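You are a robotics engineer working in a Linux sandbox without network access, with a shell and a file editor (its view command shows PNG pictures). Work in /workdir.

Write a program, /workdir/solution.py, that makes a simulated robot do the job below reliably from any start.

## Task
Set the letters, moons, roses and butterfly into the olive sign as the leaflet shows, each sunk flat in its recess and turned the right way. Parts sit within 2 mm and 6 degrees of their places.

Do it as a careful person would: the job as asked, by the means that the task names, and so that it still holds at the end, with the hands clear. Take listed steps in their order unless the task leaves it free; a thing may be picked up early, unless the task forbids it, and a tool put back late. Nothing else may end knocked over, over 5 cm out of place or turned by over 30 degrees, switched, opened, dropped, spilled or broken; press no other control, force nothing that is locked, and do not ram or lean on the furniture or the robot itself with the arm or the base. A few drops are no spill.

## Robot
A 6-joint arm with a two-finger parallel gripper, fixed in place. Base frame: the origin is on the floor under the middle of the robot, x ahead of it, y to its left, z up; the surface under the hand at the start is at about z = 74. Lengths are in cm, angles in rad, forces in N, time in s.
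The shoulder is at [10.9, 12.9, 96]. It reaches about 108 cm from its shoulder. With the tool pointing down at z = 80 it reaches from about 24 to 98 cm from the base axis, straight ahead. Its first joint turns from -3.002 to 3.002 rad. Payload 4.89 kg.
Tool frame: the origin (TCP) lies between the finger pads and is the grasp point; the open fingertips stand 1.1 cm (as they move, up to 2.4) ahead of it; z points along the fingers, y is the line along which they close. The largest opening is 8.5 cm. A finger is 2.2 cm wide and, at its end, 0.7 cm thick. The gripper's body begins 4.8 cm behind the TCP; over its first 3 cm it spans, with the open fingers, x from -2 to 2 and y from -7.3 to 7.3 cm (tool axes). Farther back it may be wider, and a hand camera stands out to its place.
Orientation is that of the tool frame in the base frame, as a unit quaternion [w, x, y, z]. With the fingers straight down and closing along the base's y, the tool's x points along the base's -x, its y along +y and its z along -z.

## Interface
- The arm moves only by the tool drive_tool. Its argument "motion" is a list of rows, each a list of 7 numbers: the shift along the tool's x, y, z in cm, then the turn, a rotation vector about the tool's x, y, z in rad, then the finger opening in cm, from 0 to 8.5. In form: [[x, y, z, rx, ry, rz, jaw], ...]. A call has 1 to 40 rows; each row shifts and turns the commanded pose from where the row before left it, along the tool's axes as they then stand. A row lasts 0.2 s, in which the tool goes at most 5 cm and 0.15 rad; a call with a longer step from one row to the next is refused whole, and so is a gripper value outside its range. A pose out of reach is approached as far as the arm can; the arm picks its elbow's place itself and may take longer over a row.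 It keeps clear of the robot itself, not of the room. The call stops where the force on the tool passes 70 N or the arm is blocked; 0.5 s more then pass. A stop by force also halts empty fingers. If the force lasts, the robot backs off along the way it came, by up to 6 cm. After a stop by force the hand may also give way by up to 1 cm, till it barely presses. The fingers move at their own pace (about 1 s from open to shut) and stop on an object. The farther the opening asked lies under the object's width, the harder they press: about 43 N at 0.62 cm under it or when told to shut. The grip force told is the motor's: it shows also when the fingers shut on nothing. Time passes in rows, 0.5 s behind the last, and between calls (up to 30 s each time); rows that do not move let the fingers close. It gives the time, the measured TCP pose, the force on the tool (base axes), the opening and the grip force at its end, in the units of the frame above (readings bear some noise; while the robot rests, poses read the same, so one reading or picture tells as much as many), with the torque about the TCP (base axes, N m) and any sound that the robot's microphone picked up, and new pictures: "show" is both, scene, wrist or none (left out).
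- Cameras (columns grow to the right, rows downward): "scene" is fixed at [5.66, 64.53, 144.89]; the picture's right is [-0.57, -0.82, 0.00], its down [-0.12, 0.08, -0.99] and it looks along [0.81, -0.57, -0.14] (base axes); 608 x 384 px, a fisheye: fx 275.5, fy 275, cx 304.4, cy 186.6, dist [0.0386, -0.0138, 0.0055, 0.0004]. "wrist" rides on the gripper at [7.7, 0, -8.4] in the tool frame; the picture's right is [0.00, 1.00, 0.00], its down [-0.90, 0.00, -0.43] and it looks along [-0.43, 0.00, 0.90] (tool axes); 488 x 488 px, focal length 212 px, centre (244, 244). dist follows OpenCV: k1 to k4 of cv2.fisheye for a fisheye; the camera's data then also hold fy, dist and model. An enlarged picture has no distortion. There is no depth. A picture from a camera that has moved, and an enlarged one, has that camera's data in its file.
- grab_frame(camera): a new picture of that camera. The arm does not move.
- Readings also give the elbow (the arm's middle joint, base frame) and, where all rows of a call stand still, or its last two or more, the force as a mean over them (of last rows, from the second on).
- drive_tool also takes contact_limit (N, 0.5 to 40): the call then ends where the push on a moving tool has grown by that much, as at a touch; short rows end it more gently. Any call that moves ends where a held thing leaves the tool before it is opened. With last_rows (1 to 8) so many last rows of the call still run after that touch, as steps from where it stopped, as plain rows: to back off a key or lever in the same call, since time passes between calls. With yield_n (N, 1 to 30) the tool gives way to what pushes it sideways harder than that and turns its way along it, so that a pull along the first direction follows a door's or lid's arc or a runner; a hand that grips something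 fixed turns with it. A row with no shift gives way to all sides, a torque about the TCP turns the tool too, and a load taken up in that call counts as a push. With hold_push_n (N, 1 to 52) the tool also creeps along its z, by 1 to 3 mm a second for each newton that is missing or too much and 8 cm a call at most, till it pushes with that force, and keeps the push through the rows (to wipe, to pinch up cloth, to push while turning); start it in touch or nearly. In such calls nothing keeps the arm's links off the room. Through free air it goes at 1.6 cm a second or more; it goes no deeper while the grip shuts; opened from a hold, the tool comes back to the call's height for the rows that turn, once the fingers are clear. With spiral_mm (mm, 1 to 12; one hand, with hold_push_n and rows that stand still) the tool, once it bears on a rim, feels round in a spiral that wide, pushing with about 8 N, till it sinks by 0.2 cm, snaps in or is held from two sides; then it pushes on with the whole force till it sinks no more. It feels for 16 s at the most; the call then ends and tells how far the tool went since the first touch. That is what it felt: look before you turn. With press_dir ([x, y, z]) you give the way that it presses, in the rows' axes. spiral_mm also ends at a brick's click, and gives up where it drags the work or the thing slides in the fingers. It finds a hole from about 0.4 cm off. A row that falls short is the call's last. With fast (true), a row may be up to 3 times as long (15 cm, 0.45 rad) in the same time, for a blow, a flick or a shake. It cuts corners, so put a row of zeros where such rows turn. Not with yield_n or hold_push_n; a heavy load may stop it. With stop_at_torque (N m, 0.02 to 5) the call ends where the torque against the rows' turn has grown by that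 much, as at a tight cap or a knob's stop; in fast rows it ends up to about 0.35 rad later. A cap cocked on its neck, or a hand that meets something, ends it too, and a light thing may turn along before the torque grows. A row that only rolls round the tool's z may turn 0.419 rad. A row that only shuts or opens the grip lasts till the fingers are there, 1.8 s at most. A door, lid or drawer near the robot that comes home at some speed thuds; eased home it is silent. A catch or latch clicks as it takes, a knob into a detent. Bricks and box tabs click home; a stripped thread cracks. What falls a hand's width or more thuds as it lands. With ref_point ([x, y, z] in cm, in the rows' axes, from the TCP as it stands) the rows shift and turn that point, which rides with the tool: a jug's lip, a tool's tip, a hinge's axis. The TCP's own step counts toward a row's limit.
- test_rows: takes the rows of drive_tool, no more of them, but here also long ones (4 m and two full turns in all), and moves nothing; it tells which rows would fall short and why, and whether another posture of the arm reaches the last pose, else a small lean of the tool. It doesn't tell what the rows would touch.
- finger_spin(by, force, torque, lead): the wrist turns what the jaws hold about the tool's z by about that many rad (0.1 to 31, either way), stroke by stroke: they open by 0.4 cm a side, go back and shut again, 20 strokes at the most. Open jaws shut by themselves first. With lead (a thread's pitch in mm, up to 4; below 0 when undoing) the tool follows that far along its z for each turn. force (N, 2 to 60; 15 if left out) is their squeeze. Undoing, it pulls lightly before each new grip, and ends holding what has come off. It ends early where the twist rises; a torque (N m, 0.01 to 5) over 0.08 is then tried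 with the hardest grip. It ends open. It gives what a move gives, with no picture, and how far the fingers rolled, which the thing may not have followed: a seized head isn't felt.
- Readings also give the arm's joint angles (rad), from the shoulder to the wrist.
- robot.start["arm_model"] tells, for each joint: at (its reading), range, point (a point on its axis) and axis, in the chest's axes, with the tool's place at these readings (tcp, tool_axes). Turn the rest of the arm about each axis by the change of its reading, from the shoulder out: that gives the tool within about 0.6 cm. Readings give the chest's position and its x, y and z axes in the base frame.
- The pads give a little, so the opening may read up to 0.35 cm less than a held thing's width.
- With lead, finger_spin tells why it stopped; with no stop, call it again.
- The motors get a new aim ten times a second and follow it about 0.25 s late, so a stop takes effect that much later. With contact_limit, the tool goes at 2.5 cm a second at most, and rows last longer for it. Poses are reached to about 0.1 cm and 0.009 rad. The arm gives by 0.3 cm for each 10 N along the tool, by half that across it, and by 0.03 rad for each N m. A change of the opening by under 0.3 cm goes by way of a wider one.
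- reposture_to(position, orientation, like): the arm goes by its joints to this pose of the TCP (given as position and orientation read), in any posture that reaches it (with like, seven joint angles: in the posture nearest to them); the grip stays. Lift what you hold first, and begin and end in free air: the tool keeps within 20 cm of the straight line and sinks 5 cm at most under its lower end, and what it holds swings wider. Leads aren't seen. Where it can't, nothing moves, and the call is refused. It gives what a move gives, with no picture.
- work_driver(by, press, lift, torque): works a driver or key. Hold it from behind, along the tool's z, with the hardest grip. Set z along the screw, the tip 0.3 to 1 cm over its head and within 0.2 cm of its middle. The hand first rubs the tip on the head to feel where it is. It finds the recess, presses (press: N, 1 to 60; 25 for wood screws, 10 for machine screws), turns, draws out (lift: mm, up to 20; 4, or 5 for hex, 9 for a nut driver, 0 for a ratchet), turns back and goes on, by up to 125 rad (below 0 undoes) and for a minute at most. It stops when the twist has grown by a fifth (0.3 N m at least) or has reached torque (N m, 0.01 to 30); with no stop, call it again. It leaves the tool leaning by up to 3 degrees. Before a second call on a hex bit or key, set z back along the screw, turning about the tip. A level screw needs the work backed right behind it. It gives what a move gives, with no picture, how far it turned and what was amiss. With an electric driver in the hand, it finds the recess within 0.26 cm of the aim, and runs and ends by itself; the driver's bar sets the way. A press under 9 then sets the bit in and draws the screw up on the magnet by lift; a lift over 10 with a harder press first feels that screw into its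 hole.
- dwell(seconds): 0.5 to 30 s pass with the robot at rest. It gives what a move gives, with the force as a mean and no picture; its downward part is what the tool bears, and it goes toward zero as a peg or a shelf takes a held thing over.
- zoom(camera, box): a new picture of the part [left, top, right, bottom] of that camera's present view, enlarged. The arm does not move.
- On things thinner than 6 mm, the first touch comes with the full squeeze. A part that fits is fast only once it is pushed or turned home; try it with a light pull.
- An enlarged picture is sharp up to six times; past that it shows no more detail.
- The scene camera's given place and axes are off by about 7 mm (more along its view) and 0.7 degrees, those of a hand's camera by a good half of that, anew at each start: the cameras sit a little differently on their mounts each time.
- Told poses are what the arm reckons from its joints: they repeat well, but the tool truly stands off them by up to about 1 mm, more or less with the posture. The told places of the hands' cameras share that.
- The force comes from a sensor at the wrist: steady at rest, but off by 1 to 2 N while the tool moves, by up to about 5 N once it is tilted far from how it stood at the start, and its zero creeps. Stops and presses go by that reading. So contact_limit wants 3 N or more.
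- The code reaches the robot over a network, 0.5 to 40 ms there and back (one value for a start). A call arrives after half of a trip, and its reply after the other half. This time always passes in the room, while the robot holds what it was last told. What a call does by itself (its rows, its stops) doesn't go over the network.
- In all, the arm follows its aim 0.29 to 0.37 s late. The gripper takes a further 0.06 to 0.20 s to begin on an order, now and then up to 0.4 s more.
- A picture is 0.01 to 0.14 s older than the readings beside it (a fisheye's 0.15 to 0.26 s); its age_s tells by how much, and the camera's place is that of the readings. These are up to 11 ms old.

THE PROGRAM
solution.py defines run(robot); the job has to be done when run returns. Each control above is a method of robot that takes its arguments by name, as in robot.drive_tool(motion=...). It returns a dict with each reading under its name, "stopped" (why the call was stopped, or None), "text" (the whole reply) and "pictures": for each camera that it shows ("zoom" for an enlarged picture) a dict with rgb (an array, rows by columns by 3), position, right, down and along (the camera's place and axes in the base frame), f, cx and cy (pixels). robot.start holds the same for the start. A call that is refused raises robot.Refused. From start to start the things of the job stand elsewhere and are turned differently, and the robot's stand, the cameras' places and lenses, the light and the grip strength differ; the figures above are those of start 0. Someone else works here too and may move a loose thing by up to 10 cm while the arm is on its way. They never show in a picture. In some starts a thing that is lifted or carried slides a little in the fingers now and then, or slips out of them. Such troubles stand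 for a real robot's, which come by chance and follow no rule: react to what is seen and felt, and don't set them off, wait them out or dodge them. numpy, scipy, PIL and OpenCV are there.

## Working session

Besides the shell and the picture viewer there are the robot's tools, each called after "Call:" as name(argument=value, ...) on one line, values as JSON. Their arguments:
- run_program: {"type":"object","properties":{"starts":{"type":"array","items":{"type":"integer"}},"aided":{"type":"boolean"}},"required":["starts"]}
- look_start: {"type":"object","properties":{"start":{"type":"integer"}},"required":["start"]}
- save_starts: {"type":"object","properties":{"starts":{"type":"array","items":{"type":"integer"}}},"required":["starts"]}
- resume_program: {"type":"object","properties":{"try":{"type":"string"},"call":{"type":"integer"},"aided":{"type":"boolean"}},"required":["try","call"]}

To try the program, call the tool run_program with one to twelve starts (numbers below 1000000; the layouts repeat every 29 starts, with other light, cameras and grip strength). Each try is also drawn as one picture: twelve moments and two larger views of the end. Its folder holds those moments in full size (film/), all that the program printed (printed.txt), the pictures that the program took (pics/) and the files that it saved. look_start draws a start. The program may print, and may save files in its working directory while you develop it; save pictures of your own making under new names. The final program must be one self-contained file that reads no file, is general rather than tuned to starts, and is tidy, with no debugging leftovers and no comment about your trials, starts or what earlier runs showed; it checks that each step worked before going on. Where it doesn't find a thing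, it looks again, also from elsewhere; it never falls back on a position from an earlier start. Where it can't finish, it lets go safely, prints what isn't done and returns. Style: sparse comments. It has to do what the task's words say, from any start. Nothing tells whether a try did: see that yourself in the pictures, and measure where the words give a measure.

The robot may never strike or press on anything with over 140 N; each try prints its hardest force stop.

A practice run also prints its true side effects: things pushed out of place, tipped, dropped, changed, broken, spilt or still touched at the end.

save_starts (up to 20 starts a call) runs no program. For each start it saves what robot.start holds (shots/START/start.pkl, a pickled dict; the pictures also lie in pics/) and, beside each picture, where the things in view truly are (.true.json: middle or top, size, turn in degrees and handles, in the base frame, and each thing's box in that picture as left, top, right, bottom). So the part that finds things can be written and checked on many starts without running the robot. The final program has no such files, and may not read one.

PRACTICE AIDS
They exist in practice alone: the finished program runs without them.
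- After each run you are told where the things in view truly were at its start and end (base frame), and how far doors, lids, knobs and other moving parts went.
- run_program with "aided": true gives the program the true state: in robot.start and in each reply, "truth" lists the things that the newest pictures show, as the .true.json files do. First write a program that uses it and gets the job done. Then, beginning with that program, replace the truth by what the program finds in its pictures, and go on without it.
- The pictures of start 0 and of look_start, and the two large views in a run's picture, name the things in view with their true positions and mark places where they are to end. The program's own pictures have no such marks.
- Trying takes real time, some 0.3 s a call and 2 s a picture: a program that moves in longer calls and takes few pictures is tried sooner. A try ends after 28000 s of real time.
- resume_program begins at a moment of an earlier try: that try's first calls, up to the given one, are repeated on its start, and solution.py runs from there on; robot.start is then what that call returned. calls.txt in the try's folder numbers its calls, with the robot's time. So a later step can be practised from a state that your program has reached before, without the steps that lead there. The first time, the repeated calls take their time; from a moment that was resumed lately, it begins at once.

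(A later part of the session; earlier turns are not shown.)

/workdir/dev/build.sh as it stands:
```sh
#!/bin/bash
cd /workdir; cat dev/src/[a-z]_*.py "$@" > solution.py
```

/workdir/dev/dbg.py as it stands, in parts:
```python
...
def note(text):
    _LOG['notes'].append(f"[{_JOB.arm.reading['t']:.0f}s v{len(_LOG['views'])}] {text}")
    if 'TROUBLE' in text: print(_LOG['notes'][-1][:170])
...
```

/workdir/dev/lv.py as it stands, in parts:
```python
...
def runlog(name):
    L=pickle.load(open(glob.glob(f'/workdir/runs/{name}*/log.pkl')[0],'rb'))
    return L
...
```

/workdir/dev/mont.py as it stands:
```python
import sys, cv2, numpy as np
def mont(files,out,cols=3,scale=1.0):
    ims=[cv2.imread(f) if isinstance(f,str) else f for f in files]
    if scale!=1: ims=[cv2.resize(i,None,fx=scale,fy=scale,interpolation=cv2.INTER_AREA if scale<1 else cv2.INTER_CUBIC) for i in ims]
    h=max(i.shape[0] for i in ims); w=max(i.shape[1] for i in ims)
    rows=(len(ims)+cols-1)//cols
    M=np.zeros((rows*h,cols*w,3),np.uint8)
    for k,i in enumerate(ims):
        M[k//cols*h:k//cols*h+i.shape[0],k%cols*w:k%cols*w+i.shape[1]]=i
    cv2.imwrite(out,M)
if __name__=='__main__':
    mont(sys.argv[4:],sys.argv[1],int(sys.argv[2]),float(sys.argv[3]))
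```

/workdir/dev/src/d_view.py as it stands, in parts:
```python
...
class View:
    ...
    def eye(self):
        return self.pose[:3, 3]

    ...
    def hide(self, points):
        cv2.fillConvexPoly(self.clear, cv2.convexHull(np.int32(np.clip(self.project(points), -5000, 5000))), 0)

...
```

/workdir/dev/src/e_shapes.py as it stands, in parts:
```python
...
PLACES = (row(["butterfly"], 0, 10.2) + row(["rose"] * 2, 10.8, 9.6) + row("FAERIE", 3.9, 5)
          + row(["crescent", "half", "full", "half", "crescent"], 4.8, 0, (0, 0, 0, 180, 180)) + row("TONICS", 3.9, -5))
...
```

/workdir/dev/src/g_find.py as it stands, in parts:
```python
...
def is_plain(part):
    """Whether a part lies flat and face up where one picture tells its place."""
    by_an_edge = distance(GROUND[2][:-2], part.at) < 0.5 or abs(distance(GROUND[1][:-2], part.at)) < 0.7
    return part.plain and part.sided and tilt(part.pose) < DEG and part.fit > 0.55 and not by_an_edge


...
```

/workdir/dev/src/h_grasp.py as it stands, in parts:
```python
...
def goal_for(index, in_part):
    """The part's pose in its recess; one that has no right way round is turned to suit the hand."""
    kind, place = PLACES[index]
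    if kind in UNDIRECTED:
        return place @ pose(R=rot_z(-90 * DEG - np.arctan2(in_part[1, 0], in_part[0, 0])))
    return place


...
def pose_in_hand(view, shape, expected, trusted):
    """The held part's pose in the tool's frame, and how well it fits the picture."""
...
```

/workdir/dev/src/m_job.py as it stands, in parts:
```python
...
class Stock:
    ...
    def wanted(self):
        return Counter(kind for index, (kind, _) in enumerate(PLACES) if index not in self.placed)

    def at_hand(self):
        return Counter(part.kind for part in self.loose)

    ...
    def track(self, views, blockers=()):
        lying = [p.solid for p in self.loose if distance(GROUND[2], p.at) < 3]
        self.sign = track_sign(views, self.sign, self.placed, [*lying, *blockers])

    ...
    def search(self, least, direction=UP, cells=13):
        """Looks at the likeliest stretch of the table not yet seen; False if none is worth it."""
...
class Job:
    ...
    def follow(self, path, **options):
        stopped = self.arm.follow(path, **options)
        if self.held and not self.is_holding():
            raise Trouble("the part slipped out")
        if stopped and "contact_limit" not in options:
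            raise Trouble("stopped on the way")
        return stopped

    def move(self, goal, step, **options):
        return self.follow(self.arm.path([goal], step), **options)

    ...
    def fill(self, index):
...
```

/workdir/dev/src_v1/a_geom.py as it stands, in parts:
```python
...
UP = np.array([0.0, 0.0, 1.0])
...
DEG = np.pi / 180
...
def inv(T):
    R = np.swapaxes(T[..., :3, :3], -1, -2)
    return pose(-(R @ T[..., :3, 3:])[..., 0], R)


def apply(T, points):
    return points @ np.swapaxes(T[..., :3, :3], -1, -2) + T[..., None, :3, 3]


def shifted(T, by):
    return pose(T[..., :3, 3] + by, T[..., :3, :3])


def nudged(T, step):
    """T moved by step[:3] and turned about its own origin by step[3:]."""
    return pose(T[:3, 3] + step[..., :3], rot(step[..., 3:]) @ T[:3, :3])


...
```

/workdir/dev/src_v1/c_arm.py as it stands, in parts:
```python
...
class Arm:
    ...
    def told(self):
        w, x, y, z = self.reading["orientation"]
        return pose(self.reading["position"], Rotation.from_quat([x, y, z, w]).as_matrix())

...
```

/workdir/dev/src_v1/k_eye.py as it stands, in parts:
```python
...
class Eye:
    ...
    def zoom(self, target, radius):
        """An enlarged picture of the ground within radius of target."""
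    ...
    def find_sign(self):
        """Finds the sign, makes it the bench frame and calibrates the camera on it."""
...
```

Call:
run_program(starts=[15,0,8], aided=true)

```text
start 15: the program ran to its end; ended at 758 s after 424 calls; force stops 0; side effects: none; picture: runs/013_start15/film.png
truly, at the start (base frame, cm): letter f tile middle [50.8, 49.9, 75.7], turned 70.0 degrees; letter a tile middle [48.9, 36.8, 75.7], turned 60.0 degrees; letter e tile middle [25.2, 79.2, 75.7], turned -46.0 degrees; letter r tile middle [15.7, 59.0, 75.3], turned 70.0 degrees; letter i tile middle [24.0, 96.0, 75.7], turned -134.0 degrees; letter e tile middle [74.2, 64.2, 74.6], turned -28.0 degrees; letter t tile middle [42.4, 41.7, 75.7], turned -60.0 degrees; letter o tile middle [20.8, 34.7, 74.6], turned -162.0 degrees; letter n tile middle [40.7, 80.8, 75.7], turned -70.0 degrees; letter i tile middle [7.6, 75.5, 75.7], turned 119.0 degrees; letter c tile middle [20.6, 83.6, 75.7], turned -172.0 degrees; letter s tile middle [27.3, 91.4, 75.7], turned 26.0 degrees; crescent moon middle [19.0, 91.5, 75.7], turned 156.0 degrees; half moon middle [14.8, 66.0, 75.7], turned -153.0 degrees; full moon middle [57.1, 51.3, 75.7], turned -70.0 degrees; half moon middle [16.3, 71.8, 75.7], turned 154.0 degrees
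truly, at the end (base frame, cm): letter f tile middle [31.5, 71.6, 76.7], turned -45.0 degrees; letter a tile middle [34.3, 68.9, 76.7], turned -46.0 degrees; letter e tile middle [37.1, 66.1, 76.7], turned -45.0 degrees; letter r tile middle [15.7, 59.0, 75.3], turned 70.0 degrees; letter i tile middle [32.7, 56.3, 76.7], turned -45.0 degrees; letter e tile middle [74.2, 64.2, 74.6], turned -28.0 degrees; letter t tile middle [24.5, 64.5, 76.7], turned -45.0 degrees; letter o tile middle [27.2, 61.8, 76.7], turned 135.0 degrees; letter n tile middle [40.7, 80.8, 75.7], turned -70.0 degrees; letter i tile middle [7.7, 75.5, 75.7], turned 119.0 degrees; letter c tile middle [35.5, 53.4, 76.7], turned -45.0 degrees; letter s tile middle [27.3, 91.4, 75.7], turned 26.0 degrees; crescent moon middle [19.0, 91.5, 75.7], turned 156.0 degrees; half moon middle [14.8, 66.0, 75.7], turned -153.0 degrees; full moon middle [57.1, 51.4, 75.7], turned -70.0 degrees; half moon middle [16.3, 71.8, 75.7], turned 154.0 degrees
[553s v33] TROUBLE 17 I: the part lies otherwise than thought (None)
sim 758s real 962s cpu 38s views 43

start 0: the program ran to its end; ended at 642 s after 395 calls; force stops 0; side effects: none; picture: runs/013_start0/film.png
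truly, at the start (base frame, cm): letter f tile middle [50.1, -13.6, 74.6], turned -13.0 degrees; letter a tile middle [78.0, -17.5, 75.7], turned 108.0 degrees; letter e tile middle [62.9, 40.8, 75.7], turned 176.0 degrees; letter r tile middle [51.0, 41.3, 74.6], turned 82.0 degrees; letter i tile middle [78.1, 30.3, 75.7], turned -58.0 degrees; letter e tile middle [67.3, -3.7, 75.7], turned -161.0 degrees; letter t tile middle [66.8, -20.3, 75.3], turned -179.0 degrees; letter o tile middle [80.0, -11.5, 75.7], turned -31.0 degrees; letter n tile middle [99.8, 40.4, 74.6], turned -60.0 degrees; letter i tile middle [86.0, 37.5, 75.7], turned 16.0 degrees; letter c tile middle [91.3, 48.2, 74.6], turned -3.0 degrees; letter s tile middle [56.9, 35.4, 75.7], turned 87.0 degrees; crescent moon middle [73.7, 37.6, 75.7], turned -94.0 degrees; half moon middle [53.4, 22.6, 75.2], turned 146.0 degrees; full moon middle [71.7, -13.1, 75.7], turned 157.0 degrees; half moon middle [68.5, 32.2, 75.7], turned 123.0 degrees
truly, at the end (base frame, cm): letter f tile middle [72.7, 23.3, 76.7], turned -90.0 degrees; letter a tile middle [72.7, 19.4, 76.7], turned -90.0 degrees; letter e tile middle [72.7, 15.5, 76.7], turned -90.0 degrees; letter r tile middle [51.0, 41.3, 74.6], turned 82.0 degrees; letter i tile middle [78.1, 30.3, 75.7], turned -58.0 degrees; letter e tile middle [67.3, -3.7, 75.7], turned -161.0 degrees; letter o tile middle [62.7, 19.5, 76.7], turned 90.0 degrees; letter n tile middle [101.0, 40.2, 74.6], turned -71.0 degrees; letter i tile middle [62.7, 11.7, 76.7], turned 90.0 degrees; letter c tile middle [62.6, 7.8, 76.7], turned -90.0 degrees; letter s tile middle [56.9, 35.4, 75.7], turned 87.0 degrees; crescent moon middle [73.7, 37.6, 75.7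], turned -94.0 degrees; half moon middle [53.3, 22.6, 75.2], turned 145.0 degrees; full moon middle [71.7, -13.1, 75.7], turned 157.0 degrees; half moon middle [68.5, 32.2, 75.7], turned 123.0 degrees; crescent moon middle [48.1, -0.2, 74.6], turned -44.0 degrees
[82s v13] TROUBLE 3 F: the part slipped out (stopped in row 34: the held thing left the tool; the commanded pose is)
[425s v29] TROUBLE 16 N: the fingers shut to 2.3 cm (None)
[431s v30] TROUBLE 16 no room at [-26.7  33.3  -1.9] tilt 0
[433s v31] TROUBLE 16 no room at [-26.7  33.3  -1.9] tilt 0
[435s v32] TROUBLE 16 no room at [-26.7  33.3  -1.9] tilt 0
[436s v33] TROUBLE 16 no room at [-26.7  33.3  -1.9] tilt 0
[438s v34] TROUBLE 16 no room at [-26.7  33.3  -1.9] tilt 0
[440s v35] TROUBLE 16 no room at [-26.7  33.3  -1.9] tilt 0
[441s v36] TROUBLE 16 no room at [-26.7  33.3  -1.9] tilt 0
[443s v37] TROUBLE 16 no room at [-26.7  33.3  -1.9] tilt 0
[445s v38] TROUBLE 16 no room at [-26.7  33.3  -1.9] tilt 0
sim 642s real 837s cpu 25s views 49

start 8: the program ran to its end; ended at 635 s after 403 calls; force stops 0; side effects: none; picture: runs/013_start8/film.png
truly, at the start (base frame, cm): letter f tile middle [32.4, -98.1, 75.4], turned -137.0 degrees; letter a tile middle [11.7, -64.2, 74.6], turned -112.0 degrees; letter e tile middle [25.1, -47.9, 74.6], turned 141.0 degrees; letter r tile middle [42.8, -42.5, 75.7], turned 62.0 degrees; letter i tile middle [78.8, -55.6, 74.6], turned -85.0 degrees; letter e tile middle [39.3, -87.3, 75.7], turned -164.0 degrees; letter t tile middle [50.3, -77.6, 75.7], turned -126.0 degrees; letter o tile middle [23.3, -54.6, 74.6], turned -30.0 degrees; letter n tile middle [64.2, -58.8, 75.7], turned 135.0 degrees; letter i tile middle [46.6,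 -81.5, 75.7], turned -55.0 degrees; letter c tile middle [82.2, -61.0, 74.6], turned 1.0 degrees; letter s tile middle [50.8, -39.4, 75.7], turned -61.0 degrees; crescent moon middle [65.0, -43.3, 75.7], turned -37.0 degrees; half moon middle [33.5, -43.6, 74.6], turned -102.0 degrees; full moon middle [34.3, -83.8, 75.7], turned 58.0 degrees; half moon middle [55.9, -45.5, 75.7], turned -140.0 degrees
truly, at the end (base frame, cm): letter f tile middle [32.4, -98.1, 75.3], turned -135.0 degrees; letter a tile middle [47.4, -62.3, 76.7], turned -135.0 degrees; letter e tile middle [25.1, -47.9, 74.6], turned 141.0 degrees; letter r tile middle [42.8, -42.5, 75.7], turned 63.0 degrees; letter i tile middle [78.8, -55.6, 74.6], turned -85.0 degrees; letter e tile middle [44.7, -65.1, 76.7], turned -135.0 degrees; letter t tile middle [43.1, -52.5, 76.7], turned -135.0 degrees; letter o tile middle [40.4, -55.2, 76.7], turned 45.0 degrees; letter n tile middle [37.6, -58.0, 76.7], turned 45.0 degrees; letter i tile middle [34.8, -60.7, 76.7], turned 45.0 degrees; letter c tile middle [32.1, -63.5, 76.7], turned -135.0 degrees; letter s tile middle [50.8, -39.4, 75.7], turned -61.0 degrees; crescent moon middle [65.0, -43.4, 75.7], turned -37.0 degrees; half moon middle [33.5, -43.6, 74.6], turned -102.0 degrees; full moon middle [34.3, -83.8, 75.7], turned 58.0 degrees; half moon middle [55.9, -45.5, 75.7], turned -140.0 degrees
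sim 635s real 831s cpu 15s views 36
```

```bash
cd /workdir/dev; ./build.sh; cat > t32.py <<'E'
from lv import *
for name in sys.argv[1:]:
    L=runlog(name); B=L['bench']; print(name)
    for r in L['probe']:
        T=r['tool']; R=T[:3,:3]
        def rel(t): return ((t-T)[:3,3]@R)*(1,1,-1)
        s=f"{r['kind']} {np.arctan2(T[1,0],T[0,0])/DEG:4.0f} sign {r['sign'][:2,3].round(2)} "
        X=[];Y=[]
        for dx,dy,up,dn in r['taps']:
            a,b=rel(up[0]),rel(dn[0]); F=(np.array(dn[1])-up[1])@B[:3,:3]@R
            if dy==0: X.append((dx,f"{100*b[0]:.0f}:{-F[2]:.0f}"))
            if dx==0: Y.append((dy,f"{100*b[1]:.0f}:{-F[2]:.0f}"))
        e=r['end']; F=(np.array(e[1]))@B[:3,:3]@R
        print(s,'x',' '.join(x[1] for x in sorted(X)),'| y',' '.join(x[1] for x in sorted(Y)),'| end',rel(e[0]).round(2),F.round(0))
E
python t32.py 013_start15 013_start0 013_start8
```

```text
013_start15
F  180 sign [0.   0.06]  x -39:4 -23:6 -7:4 0:5 13:6 26:5 40:5 | y -37:5 -20:3 -13:0 -3:5 14:6 23:4 40:6 | end [-0.02 -0.06 -0.  ] [ 0.  1. -1.]
A   90 sign [0.02 0.02]  x -36:4 -26:1 -13:3 2:6 16:4 28:3 45:4 | y -36:3 -27:5 -19:4 1:6 8:4 21:6 36:4 | end [-0.06  0.04  0.03] [-4.  0. -7.]
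E   90 sign [0.02 0.12]  x -43:5 -26:3 -13:3 2:4 8:4 25:4 41:4 | y -37:5 -18:4 -6:4 4:4 18:5 25:4 48:5 | end [-0.12  0.03  0.01] [-2.  2. -4.]
T  -90 sign [-0.07  0.17]  x -48:5 -24:4 -10:5 2:0 8:3 23:5 30:7 | y -34:5 -20:4 -12:5 9:0 12:-0 23:3 40:4 | end [-0.04  0.08 -0.03] [ 1.  0. -4.]
O  180 sign [-0.05  0.23]  x -29:5 -12:4 -5:3 -1:3 23:5 34:6 50:4 | y -40:4 -26:5 -16:4 1:3 11:6 19:6 36:4 | end [ 0.02 -0.05 -0.04] [-2. -3. -4.]
I  179 sign [-0.11  0.18]  x -39:4 -23:5 -10:3 -0:5 7:4 22:4 39:5 | y -34:5 -15:3 -8:1 1:5 11:5 24:4 46:4 | end [-0.   -0.02  0.01] [-0. -1. -4.]
C  -90 sign [-0.1   0.15]  x -47:5 -33:5 -15:5 -5:4 7:2 18:5 28:4 | y -40:5 -25:5 -10:6 3:4 9:0 19:4 36:6 | end [0.01 0.02 0.01] [ 1.  2. -4.]
013_start0
F    0 sign [ 0.02 -0.01]  x -34:4 -18:5 2:3 11:0 21:3 32:4 50:4 | y -41:5 -31:4 -15:3 -3:0 4:3 23:5 34:4 | end [ 0.09 -0.04 -0.02] [ 1.  0. -0.]
A -180 sign [-0.01  0.  ]  x -41:6 -30:4 -12:6 -0:3 12:3 20:3 38:6 | y -36:5 -22:6 -5:5 7:3 22:4 26:2 44:5 | end [0.04 0.09 0.06] [ 1.  3. -1.]
E  -90 sign [-0.01 -0.02]  x -36:5 -26:4 -6:5 4:0 18:5 30:6 40:6 | y -41:6 -29:5 -8:3 -2:0 4:3 19:5 41:5 | end [-0.05 -0.03  0.  ] [-0.  0. -1.]
O   -0 sign [-0.03  0.  ]  x -36:4 -25:5 -6:4 1:4 13:3 28:3 31:3 | y -39:5 -27:4 -9:5 -1:4 10:5 28:5 47:5 | end [ 0.12 -0.04 -0.  ] [ 3. -1. -4.]
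I   -0 sign [-0.01 -0.02]  x -36:5 -26:6 -11:5 4:4 13:1 21:3 42:4 | y -39:5 -25:5 -12:3 -7:4 11:5 19:6 34:6 | end [ 0.07 -0.03  0.03] [ 2. -1. -2.]
C   -0 sign [-0.08 -0.03]  x -41:5 -32:4 -13:4 -2:4 10:2 18:0 38:4 | y -42:4 -25:4 -9:4 -1:4 12:5 24:5 38:5 | end [ 0.09 -0.04 -0.03] [ 4. -0. -3.]
013_start8
A  180 sign [0.   0.02]  x -48:6 -34:6 -15:4 -7:6 5:7 20:7 31:6 | y -39:7 -29:7 -17:6 6:6 12:1 19:5 37:6 | end [0.04 0.05 0.01] [-3.  1. -3.]
E  -90 sign [-0.08 -0.03]  x -42:5 -33:5 -29:3 -7:4 -8:3 7:6 31:5 | y -34:5 -14:5 -9:4 -1:4 8:4 30:5 47:5 | end [-0.06  0.01  0.  ] [-1. -1. -2.]
T  -90 sign [-0.11 -0.03]  x -45:7 -27:6 -13:4 -4:1 2:7 22:7 34:7 | y -36:7 -14:5 -5:-0 -0:1 18:8 27:7 44:8 | end [-0.02 -0.02  0.03] [-0. -1. -2.]
O    0 sign [-0.11 -0.06]  x -39:6 -25:5 -15:6 2:1 7:0 19:4 36:6 | y -36:7 -24:6 -8:5 2:1 7:4 27:6 40:6 | end [ 0.01 -0.   -0.02] [ 0.  2. -2.]
N  -90 sign [-0.12 -0.06]  x -38:6 -16:3 -8:1 -6:4 17:5 29:5 39:5 | y -41:5 -25:6 -14:5 0:4 10:6 25:6 36:4 | end [-0.07  0.01  0.  ] [-2.  0. -4.]
I    0 sign [-0.08 -0.06]  x -48:5 -26:4 -9:7 2:4 6:2 24:4 38:5 | y -42:4 -23:2 -6:1 3:4 13:6 26:4 34:6 | end [0.05 0.01 0.03] [ 0.  1. -1.]
C -180 sign [-0.11 -0.05]  x -39:5 -26:4 -14:5 2:5 10:5 25:4 39:5 | y -41:6 -24:6 -10:5 2:5 16:5 26:4 41:5 | end [-0.04  0.03  0.01] [-2.  0. -3.]
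```

```bash
cd /workdir/dev; cat > t33.py <<'E'
from lv import *
for name in sys.argv[1:]:
    L=runlog(name); B=L['bench']; print(name)
    for r in L['probe'][:4]:
        T=r['tool']; R=T[:3,:3]
        def rel(t): return ((t-T)[:3,3]@R)*(1,1,-1)
        e=rel(r['end'][0]); out=[]
        for dx,dy,up,dn in r['taps']:
            b=rel(dn[0])-e; F=(np.array(dn[1])-up[1])@B[:3,:3]@R; M=(np.array(dn[2])-up[2])@B[:3,:3]@R*100
            if F[2]<-2: out.append(f"({100*b[0]:.0f},{100*b[1]:.0f},h{100*rel(dn[0])[2]:.0f})>({(2.9*F[0]-M[1])/F[2]:.1f},{(M[0]+2.9*F[1])/F[2]:.1f})")
        print(r['kind'],' '.join(out).replace('0.','.'))
    print(r['taps'][0][2][1:],r['taps'][1][2][1:],r['taps'][2][2][1:],r['taps'][2][3][1:])
E
python t33.py 013_start15 013_start8
```

```text
013_start15
F (42,6,h42)>(.4,-1.4) (-36,6,h40)>(1.4,-2.1) (3,46,h39)>(-.6,2.1) (-1,-31,h40)>(1.5,-1.6) (29,1,h41)>(.5,-.5) (-21,4,h42)>(-.8,-1.8) (4,28,h39)>(2.1,-.2) (5,-15,h33)>(.3,1.0) (15,7,h42)>(.1,-.9) (-4,1,h29)>(.1,-2.0) (1,19,h40)>(-.2,2.5) (3,3,h30)>(-.2,2.1)
A (51,-5,h42)>(1.7,-1.6) (-30,-5,h42)>(.1,-1.9) (4,33,h41)>(1.9,-3.5) (8,-40,h41)>(-2.1,-2.2) (34,-8,h41)>(.1,-1.7) (3,17,h42)>(1.0,-1.9) (10,-31,h42)>(-.4,.2) (22,-13,h39)>(-1.8,-1.1) (-7,-7,h32)>(.6,-1.1) (10,4,h41)>(1.5,.7) (9,-23,h41)>(3.5,-3.3) (7,-3,h40)>(1.8,-1.1)
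E (53,2,h38)>(1.1,.6) (-31,1,h39)>(-.9,-2.1) (7,45,h40)>(4.6,-2.5) (7,-40,h40)>(1.7,-1.9) (37,-1,h40)>(2.4,-1.5) (-14,3,h29)>(-.2,-3.3) (12,22,h40)>(-.5,-3.1) (10,-20,h38)>(.9,-3.2) (20,-3,h41)>(1.8,-2.0) (-1,4,h35)>(5.3,1.0) (13,16,h40)>(-.4,-.4) (12,-9,h40)>(-.3,1.4) (14,1,h41)>(1.5,-2.5)
T (34,-6,h39)>(1.5,-.3) (-44,-4,h38)>(-.4,1.4) (-1,32,h41)>(2.4,.2) (2,-42,h40)>(1.6,-.4) (27,-6,h41)>(.9,1.2) (-20,-1,h40)>(1.2,3.0) (1,15,h36)>(3.2,-.9) (-1,-28,h38)>(1.2,-2.8) (12,-2,h28)>(.5,.7) (-7,-3,h35)>(-1.6,.9) (3,-20,h39)>(1.9,-1.9)
([0.3, -0.3, 0.5], [0.06, 0.06, 0.01]) ([0.0, 0.0, 0.2], [-0.01, 0.0, 0.0]) ([0.1, 0.1, 0.5], [0.01, 0.03, -0.01]) ([-0.1, -0.2, 4.6], [-0.06, 0.11, 0.02])
013_start8
A (27,-9,h42)>(.2,1.7) (-52,-11,h40)>(-.6,-1.5) (-7,32,h41)>(-.7,1.3) (-6,-45,h41)>(-1.4,-.9) (17,-8,h39)>(-.2,-.8) (-38,-6,h40)>(-1.4,-2.3) (-10,14,h31)>(.2,1.4) (-11,-34,h42)>(-2.1,1.1) (1,-3,h41)>(.1,-.4) (-19,3,h33)>(.7,-1.4) (-11,-22,h41)>(-3.2,-.7) (-11,1,h33)>(1.7,2.4)
E (37,7,h43)>(2.1,-1.2) (-36,8,h33)>(-1.6,-1.3) (3,46,h37)>(2.2,1.1) (-0,-35,h40)>(2.7,1.6) (14,4,h41)>(-1.5,-.8) (-27,6,h31)>(3.3,-1.2) (-12,29,h38)>(-3.2,.2) (-5,-14,h31)>(.2,3.6) (-2,4,h29)>(-1.0,6.0) (-23,7,h33)>(-.4,3.3) (2,8,h35)>(2.3,-.8) (2,-10,h32)>(1.9,1.6) (-1,-1,h29)>(2.3,-1.9)
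T (36,6,h40)>(2.7,-1.1) (-43,3,h36)>(-.2,-1.7) (1,45,h38)>(2.4,-.3) (4,-34,h39)>(1.7,-.5) (24,4,h38)>(1.1,-2.2) (-24,8,h37)>(3.1,.2) (1,28,h38)>(-.2,.4) (1,-13,h35)>(.9,-3.6) (4,4,h32)>(1.0,-1.7) (-11,5,h29)>(-3.9,1.2) (1,20,h38)>(1.9,-.3)
O (35,-4,h35)>(.9,-1.5) (-40,-7,h37)>(-3.3,-1.6) (1,40,h35)>(-1.3,-.3) (-4,-35,h36)>(1.2,1.0) (18,-3,h29)>(-.4,-3.7) (-26,-1,h37)>(-.7,-3.1) (-4,28,h35)>(-2.5,-.2) (-1,-24,h38)>(-.7,-.6) (-15,-4,h39)>(-1.9,-1.5) (-1,7,h28)>(2.8,-1.2) (1,-8,h28)>(-1.7,-.0)
([-0.6, 0.0, 1.3], [0.02, -0.05, 0.01]) ([-0.4, 0.3, 0.3], [-0.04, -0.04, -0.01]) ([0.5, 0.3, 0.7], [-0.03, 0.11, 0.0]) ([-0.4, 1.2, 6.8], [0.04, 0.07, 0.0])
```

```bash
cd /workdir/dev; cat > e5.py <<'E'

_seat = Job.seat
_rng = np.random.default_rng(1)
def _ring(self, aim, radius, z, twist):
    n = int(6 + 30 * radius)
    phase = np.arange(n + 3) * 2 * np.pi / n
    sway = np.r_[radius * np.c_[np.cos(phase), np.sin(phase)], [(0, 0)]]
    self.follow(nudged(aim, np.c_[sway, np.full(n + 4, z), np.outer(np.r_[np.sin(2 * phase), 0], UP) * twist]))
def _probe(self, tool, shape):
    arm = self.arm
    for trial in range(6):
        size = (0.17, 0.28)[trial // 3]; a = _rng.uniform(0, 7); way = trial % 3
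        aim = shifted(tool, size * np.array([np.cos(a), np.sin(a), 0]))
        self.move(shifted(aim, 0.75 * UP), 0.5, rest=3)
        self.move(shifted(aim, -0.6 * UP), 0.12, rest=0, contact_limit=6)
        t0 = arm.reading['t']; h = (arm.tool - tool)[2, 3]
        text = f"PROBE {self.held.kind} way {way} size {size} land {(arm.tool - tool)[:3, 3].round(2)}"
        if way < 2:
            for radius in ((0.13, 0.24, 0.35, 0.46), (0.2, 0.35, 0.5))[way]:
                if (arm.tool - tool)[2, 3] > 0.25:
                    _ring(self, aim, radius, h - (0.22, 0.35)[way], 0.7 * DEG)
                    text += f" r{radius} {(arm.tool - tool)[2, 3]:.2f}"
            self.move(shifted(aim, -0.12 * UP), 0.1, rest=3)
        else:
            r = self.robot.drive_tool(motion=[[0, 0, 0, 0, 0, 0, arm.gap]] * 3, hold_push_n=12, spiral_mm=5, press_dir=(-UP @ tool[:3, :3]).tolist())
            arm.reading = r; arm.aim = arm.told(); text += ' ' + str(r['stopped'])[:150] + ' / ' + r['text'][:160].replace('\n', ' ')
        note(text + f" end {(arm.tool - tool)[:3, 3].round(2)} F {arm.reading['force']} dt {arm.reading['t'] - t0:.1f}")
        self.move(shifted(inv(arm.bench) @ arm.aim, 1.2 * UP), 0.3, rest=3)
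        self.move(shifted(tool, 2.9 * UP), 1.0)
        view = self.eye.zoom(PLACES[self.index][1][:3, 3] + UP, 5)
        self.in_hand, fit = pose_in_hand(view, shape, self.in_hand, 0.04)
        view.hide(apply(view.tool @ self.in_hand, 1.05 * shape.skin)); self.stock.track([view])
        tool = self.stock.sign @ self.goal @ inv(self.in_hand)
        note(f"   sign {self.stock.sign[:2, 3].round(2)} hand {self.in_hand[:3, 3].round(2)}")
    return _seat(self, tool, shape)
Job.seat = _probe
_insert = Job.insert
def _ins(self, index, in_hand):
    self.index, self.in_hand, self.goal = index, in_hand, goal_for(index, inv(in_hand))
    return _insert(self, index, in_hand)
Job.insert = _ins
def _run(self):
    stock = self.stock
    self.eye.find_sign()
    while stock.wanted() - stock.at_hand() and stock.search(12):
        pass
    stock.loose = [p for p in stock.loose if p.kind != p.family]
    n = 0
    for index in (4, 5, 11, 15, 10, 17, 18, 19, 7):
        if any(p.kind == PLACES[index][0] and is_plain(p) for p in stock.loose) and n < 4:
            self.fill(index); n += 1
Job.run = _run
E
./build.sh dev/dbg.py dev/e5.py
```

```text
(no output)
```

Call:
run_program(starts=[15,8], aided=true)

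```text
start 15: the program ran to its end; ended at 626 s after 257 calls; force stops 0; side effects: none; picture: runs/014_start15/film.png
truly, at the start (base frame, cm): letter f tile middle [50.8, 49.9, 75.7], turned 70.0 degrees; letter a tile middle [48.9, 36.8, 75.7], turned 60.0 degrees; letter e tile middle [25.2, 79.2, 75.7], turned -46.0 degrees; letter r tile middle [15.7, 59.0, 75.3], turned 70.0 degrees; letter i tile middle [24.0, 96.0, 75.7], turned -134.0 degrees; letter e tile middle [74.2, 64.2, 74.6], turned -28.0 degrees; letter t tile middle [42.4, 41.7, 75.7], turned -60.0 degrees; letter o tile middle [20.8, 34.7, 74.6], turned -162.0 degrees; letter n tile middle [40.7, 80.8, 75.7], turned -70.0 degrees; letter i tile middle [7.6, 75.5, 75.7], turned 119.0 degrees; letter c tile middle [20.6, 83.6, 75.7], turned -172.0 degrees; letter s tile middle [27.3, 91.4, 75.7], turned 26.0 degrees; crescent moon middle [19.0, 91.5, 75.7], turned 156.0 degrees; half moon middle [14.8, 66.0, 75.7], turned -153.0 degrees; full moon middle [57.1, 51.3, 75.7], turned -70.0 degrees; half moon middle [16.3, 71.8, 75.7], turned 154.0 degrees
truly, at the end (base frame, cm): letter f tile middle [50.8, 50.0, 75.7], turned 70.0 degrees; letter a tile middle [34.3, 68.6, 76.7], turned -44.0 degrees; letter e tile middle [37.0, 65.9, 76.7], turned -44.0 degrees; letter i tile middle [24.1, 96.1, 75.7], turned -134.0 degrees; letter e tile middle [74.2, 64.2, 74.6], turned -28.0 degrees; letter t tile middle [42.5, 41.8, 75.7], turned -60.0 degrees; letter o tile middle [20.8, 34.7, 74.6], turned -162.0 degrees; letter n tile middle [40.8, 80.8, 75.7], turned -70.0 degrees; letter i tile middle [7.7, 75.6, 75.7], turned 119.0 degrees; letter c tile middle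 [35.6, 53.3, 76.7], turned -44.0 degrees; letter s tile middle [27.3, 91.4, 75.7], turned 26.0 degrees; crescent moon middle [19.0, 91.5, 75.7], turned 156.0 degrees; half moon middle [14.8, 66.0, 75.7], turned -153.0 degrees; full moon middle [57.2, 51.4, 75.7], turned -70.0 degrees; half moon middle [31.5, 64.3, 76.7], turned -44.0 degrees; crescent moon middle [37.0, 38.9, 75.3], turned 31.0 degrees
sim 626s real 836s cpu 34s views 50

start 8: the program ran to its end; ended at 541 s after 250 calls; force stops 0; side effects: none; picture: runs/014_start8/film.png
truly, at the start (base frame, cm): letter f tile middle [32.4, -98.1, 75.4], turned -137.0 degrees; letter a tile middle [11.7, -64.2, 74.6], turned -112.0 degrees; letter e tile middle [25.1, -47.9, 74.6], turned 141.0 degrees; letter r tile middle [42.8, -42.5, 75.7], turned 62.0 degrees; letter i tile middle [78.8, -55.6, 74.6], turned -85.0 degrees; letter e tile middle [39.3, -87.3, 75.7], turned -164.0 degrees; letter t tile middle [50.3, -77.6, 75.7], turned -126.0 degrees; letter o tile middle [23.3, -54.6, 74.6], turned -30.0 degrees; letter n tile middle [64.2, -58.8, 75.7], turned 135.0 degrees; letter i tile middle [46.6, -81.5, 75.7], turned -55.0 degrees; letter c tile middle [82.2, -61.0, 74.6], turned 1.0 degrees; letter s tile middle [50.8, -39.4, 75.7], turned -61.0 degrees; crescent moon middle [65.0, -43.3, 75.7], turned -37.0 degrees; half moon middle [33.5, -43.6, 74.6], turned -102.0 degrees; full moon middle [34.3, -83.8, 75.7], turned 58.0 degrees; half moon middle [55.9, -45.5, 75.7], turned -140.0 degrees
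truly, at the end (base frame, cm): letter f tile middle [32.5, -98.1, 75.2], turned -136.0 degrees; letter a tile middle [47.1, -62.1, 76.7], turned -135.0 degrees; letter e tile middle [25.1, -47.9, 74.6], turned 141.0 degrees; letter r tile middle [42.6, -42.2, 75.7], turned 63.0 degrees; letter i tile middle [78.8, -55.6, 74.6], turned -85.0 degrees; letter e tile middle [44.4, -64.9, 76.7], turned -135.0 degrees; letter t tile middle [50.1, -77.2, 75.7], turned -126.0 degrees; letter o tile middle [40.1, -55.0, 76.7], turned -135.0 degrees; letter n tile middle [64.0, -58.5, 75.7], turned 135.0 degrees; letter i tile middle [46.4, -81.2, 75.7], turned -55.0 degrees; letter c tile middle [82.2, -61.0, 74.6], turned 1.0 degrees; letter s tile middle [50.7, -39.1, 75.7], turned -61.0 degrees; crescent moon middle [64.8, -43.0, 75.7], turned -37.0 degrees; half moon middle [33.5, -43.6, 74.6], turned -102.0 degrees; full moon middle [39.4, -62.7, 76.7], turned -14.0 degrees; half moon middle [55.8, -45.2, 75.7], turned -140.0 degrees
[307s v32] TROUBLE 11 full: the part is gone (None)
sim 541s real 722s cpu 15s views 51
```

```bash
cd /workdir; for w in 0 1; do grep -h -A1 "PROBE.*way $w" runs/014*/notes.txt | grep -v "^--" | sed 's/^\[[^]]*\] //; s/0\././g; s/  */ /g; s/PROBE//' | paste - - | cut -c1-150; done;  grep -h -A1 "PROBE.*way 2" runs/014*/notes.txt | grep -v "^--" | sed 's/^\[[^]]*\] //; s/0\././g; s/  */ /g; s/PROBE//' | paste - - | cut -c1-330
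```

```text
 A way 0 size .17 land [-.12 -.05 .45] r.13 .17 end [-.11 -.1 .03] F [.2, -.8, 4.3] dt 5.8	 sign [-.09 .06] hand [.1 .06 2.34]
 A way 0 size .28 land [.15 .09 .42] r.13 .38 r.24 .14 end [.22 .13 .02] F [-.6, -.3, 3.9] dt 1.3	 sign [.04 .2 ] hand [.1 .06 2.34]
 E way 0 size .17 land [ .09 -.05 .29] r.13 .07 end [ .14 -.1 .01] F [-2.5, .6, 3.3] dt 5.4	 sign [.01 .09] hand [-.06 .05 2.25]
 E way 0 size .28 land [.24 .15 .38] r.13 .31 r.24 .11 end [ .24 .01 -.02] F [-2.8, -3.5, 4.1] dt 1.2	 sign [.06 .23] hand [-.07 .05 2.26]
 half way 0 size .17 land [-.12 .1 .34] r.13 .28 r.24 .08 end [-.18 .12 -.06] F [-2.7, -.3, 3.5] dt 1.2	 sign [.08 .12] hand [-.07 .06 2.24]
 half way 0 size .28 land [-.22 -. .24] end [-.24 -.02 -.05] F [-.7, -.8, 1.4] dt 2.1	 sign [.09 . ] hand [-.09 .06 2.26]
 C way 0 size .17 land [.02 .18 .42] r.13 .36 r.24 .12 end [.05 .09 .01] F [-3.3, -2.7, 5.6] dt 1.4	 sign [.08 .06] hand [-.19 .05 2.15]
 C way 0 size .28 land [-.16 .32 .38] r.13 .36 r.24 .37 r.35 .08 end [.02 .08 .02] F [-1.3, -9.6, 4.8] dt 15.3	 sign [-.02 .2 ] hand [-.2 .05 2.17]
 A way 0 size .17 land [-.16 -.03 .41] r.13 .42 r.24 .20 end [-.03 .04 .03] F [-.2, -5.7, 2.2] dt 1.2	 sign [-.12 -.09] hand [-.18 .09 2.21]
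 A way 0 size .28 land [.19 .12 .23] end [.18 .1 .02] F [2.7, 2.7, 1.5] dt 2.1	 sign [ .09 -.07] hand [-.17 .1 2.2 ]
 E way 0 size .17 land [ .16 -.02 .36] r.13 .08 end [.08 .03 .01] F [2.6, -.7, 3.6] dt 5.5	 sign [-.05 -.11] hand [-.18 .07 2.46]
 E way 0 size .28 land [ .34 -.03 .34] r.13 .33 r.24 .34 r.35 .01 end [ .25 .08 -.06] F [1.8, -.8, 2.8] dt 15.0	 sign [ .08 -.11] hand [-.21 .08 2.48]
 full way 0 size .17 land [-.05 .13 -.08] end [-.06 .12 -.07] F [-1.1, -3.5, 1.7] dt 1.5	 sign [ .05 -.42] hand [.01 .08 2.25]
 full way 0 size .28 land [-.18 -.02 .3 ] r.13 .20 end [-.1 .04 .18] F [.0, -2.5, 6.1] dt 5.5	 sign [ .08 -.44] hand [-.03 .08 2.27]
 O way 0 size .17 land [.08 .21 .28] r.13 .01 end [ .06 .19 -.02] F [-.4, .6, 3.3] dt 5.3	 sign [ .1 -.38] hand [-.02 .07 2.28]
 O way 0 size .28 land [-.09 .26 .4 ] r.13 .27 r.24 .14 end [ .03 .22 -.03] F [-2.7, -1.6, 3.8] dt 1.0	 sign [-.14 -.36] hand [-.04 .08 2.28]
 A way 1 size .17 land [.13 .02 .35] r.2 .05 end [.19 .01 .05] F [-.8, -3.6, 2.7] dt 6.0	 sign [.07 .1 ] hand [.1 .06 2.34]
 A way 1 size .28 land [-.25 .26 .41] r.2 .41 r.35 .32 r.5 .02 end [-.05 .08 .01] F [-.6, -8.9, 5.5] dt 17.3	 sign [-.1 .24] hand [.09 .06 2.34]
 E way 1 size .17 land [-.14 -.02 .41] r.2 .02 end [-.05 .01 .01] F [2.1, -3.2, 3.5] dt 6.1	 sign [-.07 .15] hand [-.07 .05 2.25]
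 E way 1 size .28 land [ .09 -.13 -.02] end [ .1 -.15 -.01] F [2.6, 3.2, 2.1] dt 1.7	 sign [.05 .2 ] hand [-.07 .05 2.26]
 half way 1 size .17 land [ .09 -.19 .36] r.2 .34 r.35 -.03 end [-.12 -.19 -.05] F [-5.3, 5.0, 2.4] dt 11.1	 sign [.1 .01] hand [-.08 .07 2.26]
 half way 1 size .28 land [.23 .21 .33] r.2 .31 r.35 .30 r.5 .30 end [.27 .31 .31] F [1.2, -.7, 9.1] dt 17.3	 sign [.1 . ] hand [-.1 .07 2.27]
 C way 1 size .17 land [.04 .19 .41] r.2 .04 end [ .07 .15 -.01] F [.1, -1.9, 4.4] dt 6.0	 sign [.11 .21] hand [-.19 .05 2.16]
 C way 1 size .28 land [-.29 -.02 .37] r.2 .39 r.35 -.01 end [-.03 -.04 -.01] F [4.2, -5.9, 3.6] dt 11.2	 sign [-.08 .15] hand [-.2 .05 2.17]
 A way 1 size .17 land [.15 .1 .01] end [.16 .11 .01] F [-1.2, -.2, 3.1] dt 1.7	 sign [-.1 -.09] hand [-.18 .1 2.21]
 A way 1 size .28 land [-.13 .25 .42] r.2 .02 end [-.06 .2 .02] F [-2.0, -1.4, 2.0] dt 5.9	 sign [-.09 -.02] hand [-.16 .1 2.18]
 E way 1 size .17 land [-.16 .05 .42] r.2 .02 end [-.06 .08 .01] F [-3.0, -2.0, 1.6] dt 5.9	 sign [-.1 -.11] hand [-.19 .08 2.48]
 E way 1 size .28 land [ .2 -.3 .37] r.2 .35 r.35 .34 r.5 -.03 end [ .05 -.25 -.04] F [2.4, .4, 4.4] dt 17.0	 sign [ .09 -.41] hand [-.22 .08 2.48]
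 full way 1 size .17 land [ .11 -.18 .33] r.2 .25 r.35 .01 end [.09 .01 . ] F [3.9, -2.9, 1.8] dt 11.0	 sign [ .11 -.44] hand [.01 .08 2.23]
 full way 1 size .28 land [.23 .2 .3 ] r.2 -.08 end [ .1 .18 -.08] F [-.3, 2.8, 1.7] dt 5.7	 sign [ .1 -.43] hand [-.03 .08 2.27]
 O way 1 size .17 land [ .07 .17 -.03] end [ .06 .16 -.03] F [-2.2, -2.9, 3.4] dt 1.4	 sign [ .05 -.38] hand [-.03 .08 2.29]
 O way 1 size .28 land [-.22 -.06 .39] r.2 .34 r.35 -.01 end [-.01 -. -.01] F [.1, -6.6, 2.7] dt 1.9	 sign [-.21 -.44] hand [-.04 .08 2.27]
 A way 2 size .17 land [.13 .08 .41] stopped in row 3: it sank and bears again, or is held from two sides; the commanded pose is now the measured one / t: 153.3 position: [34.25, 68.73, 79.14] orientation: [.004, .383, .924, -.004] force: [1.0, -1.0, 1.8] mean force: [-.29, .51, 8.33] wrist_torque: [.02, end [-.23 -.07 .03] F [1
 A way 2 size .28 land [-.37 .09 .43] stopped in row 3: it sank and bears again, or is held from two sides; the commanded pose is now the measured one / t: 216.9 position: [34.47, 68.5, 79.1] orientation: [-.004, .392, .92, .0] force: [-1.9, 1.2, 2.6] mean force: [.31, -.07, 8.32] wrist_torque: [-.02, .1 end [ .15 -.34 -. ] F [-
 E way 2 size .17 land [-.12 -.15 .4 ] stopped in row 3: it sank and bears again, or is held from two sides; the commanded pose is now the measured one / t: 288.2 position: [37.06, 66.2, 79.03] orientation: [.004, .383, .924, -.012] force: [.1, -1.7, 1.9] mean force: [-.11, -.72, 8.52] wrist_torque: [.03, end [-.09 .04 .01] F [.
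 E way 2 size .28 land [-.28 -.13 .41] stopped in row 3: it sank and bears again, or is held from two sides; the commanded pose is now the measured one / t: 335.9 position: [37.03, 65.77, 79.01] orientation: [.0, .379, .925, .001] force: [.8, 1.9, 1.3] mean force: [1.05, .15, 8.52] wrist_torque: [-.06, .0 end [ .13 -.32 -.01] F 
 half way 2 size .17 land [-.09 .17 .34] stopped in row 3: it sank and bears again, or is held from two sides; the commanded pose is now the measured one / t: 415.9 position: [31.44, 64.33, 78.97] orientation: [-.004, .799, -.602, -.006] force: [.0, 1.1, 1.7] mean force: [.04, .01, 8.46] wrist_torque: [.02, end [-.22 -.12 -.05] 
 half way 2 size .28 land [-.22 .12 .29] stopped in row 3: it sank and bears again, or is held from two sides; the commanded pose is now the measured one / t: 47.1 position: [31.43, 64.25, 78.95] orientation: [-.004, .795, -.607, -.01] force: [-1.0, .9, 1.5] mean force: [-.45, -.24, 8.64] wrist_torque: [-. end [-.18 -.17 -.08] F
 C way 2 size .17 land [ .07 -.07 .21] stopped in row 3: it sank and bears again, or is held from two sides; the commanded pose is now the measured one / t: 551.0 position: [35.43, 53.54, 78.94] orientation: [.011, .374, .927, -.001] force: [1.1, -1.8, 1.7] mean force: [-.53, .4, 8.38] wrist_torque: [.07, end [-.2 -.22 .01] F [1
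 C way 2 size .28 land [.23 .18 .38] stopped in row 3: it sank and bears again, or is held from two sides; the commanded pose is now the measured one / t: 612.2 position: [35.58, 53.32, 78.92] orientation: [-.003, .376, .927, .002] force: [-1.1, 1.2, 2.0] mean force: [-.83, .03, 8.57] wrist_torque: [.0, end [ .32 -.15 -.01] F [-
 A way 2 size .17 land [.08 .15 .02] stopped in row 3: it sank and bears again, or is held from two sides; the commanded pose is now the measured one / t: 114.0 position: [47.34, -62.31, 78.88] orientation: [.002, .924, .384, .003] force: [1.1, 1.1, 1.9] mean force: [-.8, .06, 8.34] wrist_torque: [-.08, end [.39 .1 .02] F [1.1, 
 A way 2 size .28 land [-.23 .04 .44] stopped in row 3: it sank and bears again, or is held from two sides; the commanded pose is now the measured one / t: 157.0 position: [47.45, -62.21, 78.88] orientation: [.002, .924, .383, .002] force: [.3, -.4, 1.2] mean force: [-.5, .02, 8.38] wrist_torque: [-.04, end [.21 .04 .05] F [.3, 
 E way 2 size .17 land [-.14 -.14 .4 ] stopped in row 3: it sank and bears again, or is held from two sides; the commanded pose is now the measured one / t: 227.5 position: [44.27, -64.67, 79.06] orientation: [.068, .379, .922, -.026] force: [1.0, -1.1, 1.4] mean force: [-.19, -1.98, 8.51] wrist_torque: [.0 end [ .06 .04 -.02] F
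 E way 2 size .28 land [-.15 -.26 .39] stopped in row 3: it sank and bears again, or is held from two sides; the commanded pose is now the measured one / t: 293.4 position: [44.05, -64.62, 79.02] orientation: [.064, .383, .921, -.026] force: [-.7, -.9, 2.0] mean force: [-.05, -.4, 8.8] wrist_torque: [.08 end [-.02 .18 -.05] F [-
 full way 2 size .17 land [-.04 .1 -.05] stopped in row 3: it sank and bears again, or is held from two sides; the commanded pose is now the measured one / t: 364.1 position: [39.46, -62.96, 78.83] orientation: [-.01, .375, .927, .007] force: [.3, 1.7, 1.9] mean force: [-1.75, .48, 8.75] wrist_torque: [-.07, end [ .09 .18 -.06] 
 full way 2 size .28 land [-.27 .1 .27] stopped in row 3: it sank and bears again, or is held from two sides; the commanded pose is now the measured one / t: 408.4 position: [39.42, -62.97, 78.83] orientation: [.0, .371, .928, .009] force: [.0, .7, 1.5] mean force: [-1.63, .86, 8.87] wrist_torque: [-.04, - end [ .14 .17 -.09] F 
 O way 2 size .17 land [ .17 -.15 .38] stopped in row 3: it sank and bears again, or is held from two sides; the commanded pose is now the measured one / t: 471.9 position: [39.97, -55.02, 78.88] orientation: [.006, .923, .386, .004] force: [-.2, -.9, 2.7] mean force: [-1.18, -.52, 9.1] wrist_torque: [.0, end [ .12 .02 -.06] F [
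 O way 2 size .28 land [.18 .14 .19] stopped in row 3: it sank and bears again, or is held from two sides; the commanded pose is now the measured one / t: 524.7 position: [4.08, -54.94, 78.9] orientation: [.007, .928, .372, .0] force: [1.2, -1.1, 1.9] mean force: [.48, 1.69, 8.58] wrist_torque: [.06, -. end [ .32 .04 -.03] F [1.
```

```bash
cd /workdir/dev; ./build.sh; cat t24.py; grep -n "16 N\|study N\|no room" ../runs/013_start0/notes.txt | head -5; python lv.py 013_start0 27 28 29 30 raw; ls ../runs/013_start0/film
```

```text
from lv import *
class R: pass
L=runlog('011'); r=R(); r.start=L['start']; arm=Arm(r); arm.bench=L['bench']
p=[Part(a,T,0,f) for v in L['views'][:12] for a,T,f in v['parts'] if a=='N'][-1]
t0=time.time(); g=plan_grasp(arm,p,16,[],[]); print(time.time()-t0); print(g and (g.cost,g.width,g.opening,(p.pose@g.in_part).round(2),g.goal.round(2)))
20:[420s v29] pick 16 N at [-26.8  32.1  -1.9] tilt 0 yaw 30.1 direct False lean 40
21:[425s v29] TROUBLE 16 N: the fingers shut to 2.3 cm (None)
22:[431s v30] TROUBLE 16 no room at [-26.7  33.3  -1.9] tilt 0
23:[433s v31] study N [-26.7  33.3  -1.9] -> N [-26.71  33.34  -1.86] tilt 0 fit 0.95 n 1
24:[433s v31] TROUBLE 16 no room at [-26.7  33.3  -1.9] tilt 0
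00_0s.png
01_24s.png
02_50s.png
03_102s.png
04_129s.png
05_164s.png
06_210s.png
07_260s.png
08_322s.png
09_443s.png
10_548s.png
11_642s.png
```

View /workdir/dev/m1.png

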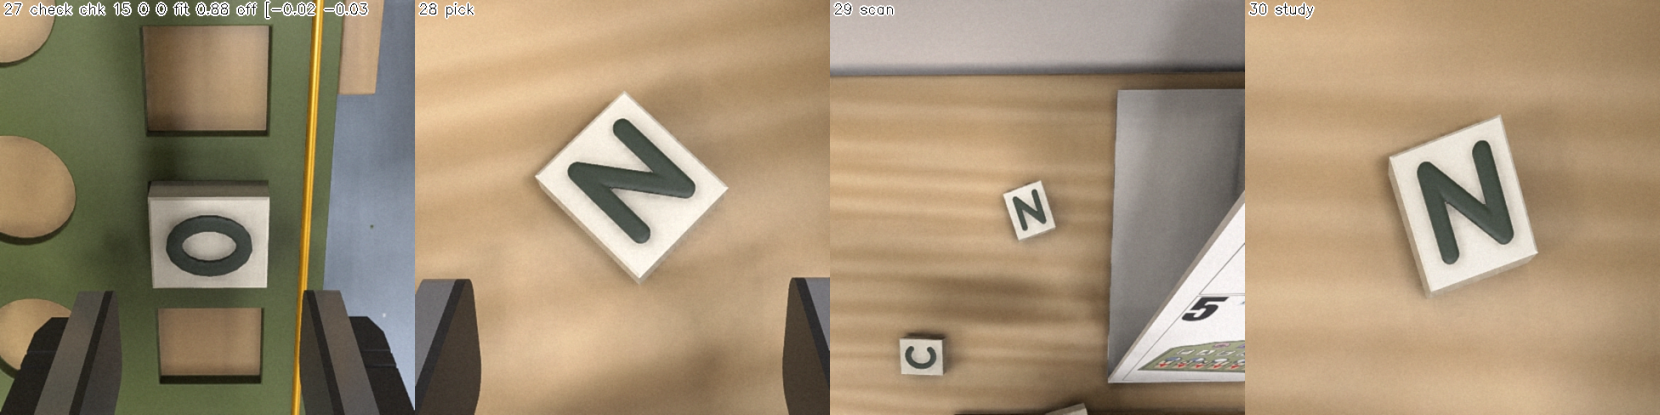

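```bash
cd /workdir/dev; cat t13.py truth.py | head -50; python - <<'E'
import cv2,glob
from mont import mont
a=cv2.imread('/workdir/runs/013_start0/film/09_443s.png'); print(a.shape)
ims=[cv2.resize(cv2.imread(f'/workdir/shots/{s}/pics/000_scene.png')[130:384,150:500],(700,508)) for s in (0,8)]
ims.append(cv2.resize(a,(700,508)))
cv2.imwrite('m1.png',cv2.hconcat(ims))
E
```

```text
from t4 import *
class R: pass
for s in map(int,sys.argv[1:]):
    D=data(s); r=R(); r.start=D['start']; arm=Arm(r); arm.bench=D['bench']; parts=[]
    for v in D['survey']:
        for p in parts_in(v,[]):
            if p.fit>.6 and p.kind!='tile': parts=merged(parts,p)
    for t,vs in D['close']:
        c=apply(inv(D['bench']),np.array([t['centre']]))[0]; p=examine(vs[:2],c,SHAPES[kind_of(t)].family) if t['tilt']<80 or s==15 else examine(vs,c,SHAPES[kind_of(t)].family)
        p.score=99; parts=merged(parts,p)
    out=f'{s} n{len(parts)}: '; t0=time.time()
    for p in parts:
        idx=next((i for i,(k,_) in enumerate(PLACES) if k==p.kind),3)
        g=plan_grasp(arm,p,idx,[q.solid for q in parts if q is not p]+[Part(k,T).solid for k,T in PLACES[:idx]])
        if g is None: out+=f'\n   NONE {p.kind} {p.at.round(1)} t{tilt(p.pose)/DEG:.0f};'
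        elif not g.direct: out+=f'\n   {p.kind} {p.at[:2].round()} t{tilt(p.pose)/DEG:.0f} lean {180-tilt(p.pose@g.in_part)/DEG:.0f} open+{g.opening-g.width:.1f} -> {g.goal[:2,3]} t{tilt(g.goal)/DEG:.0f} lean {180-tilt(g.goal@g.in_part)/DEG:.0f};'
        elif tilt(p.pose)>.1 or tilt(g.in_part)<3.1: out+=f' {p.kind}/t{tilt(p.pose)/DEG:.0f}/b{180-tilt(g.in_part)/DEG:.0f}'
    print(out,f'{time.time()-t0:.0f}s')
import json,pickle,numpy as np
for s in range(29):
    T={}
    for c in ('wrist','scene'):
        for t in json.load(open(f'shots/{s}/pics/000_{c}.true.json'))['things']:
            T[(t['name'],tuple(t['centre']))]=t
    st=pickle.load(open(f'shots/{s}/start.pkl','rb'))
    w=st['pictures']['wrist']
    print(s,len(T),'pos',st['position'],'q',st['orientation'],'f',w['f'],w['rgb'].shape,'camoff',np.round(w['position']-st['position'],1),np.round(w['along'],2), 'r max %.0f'%max([np.hypot(*t['centre'][:2]) for t in T.values()]+[0]), 'rmin %.0f'%min([np.hypot(*t['centre'][:2]) for t in T.values()]+[200]))
    print('     ',[(t['name'],t['tilt'],t['foot_top_z']) for t in T.values() if t['tilt']>2])
    names=set(t['name'] for t in T.values() if 'letter' not in t['name'] and 'moon' not in t['name'])
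    if names: print(names)
(400, 640, 3)
```

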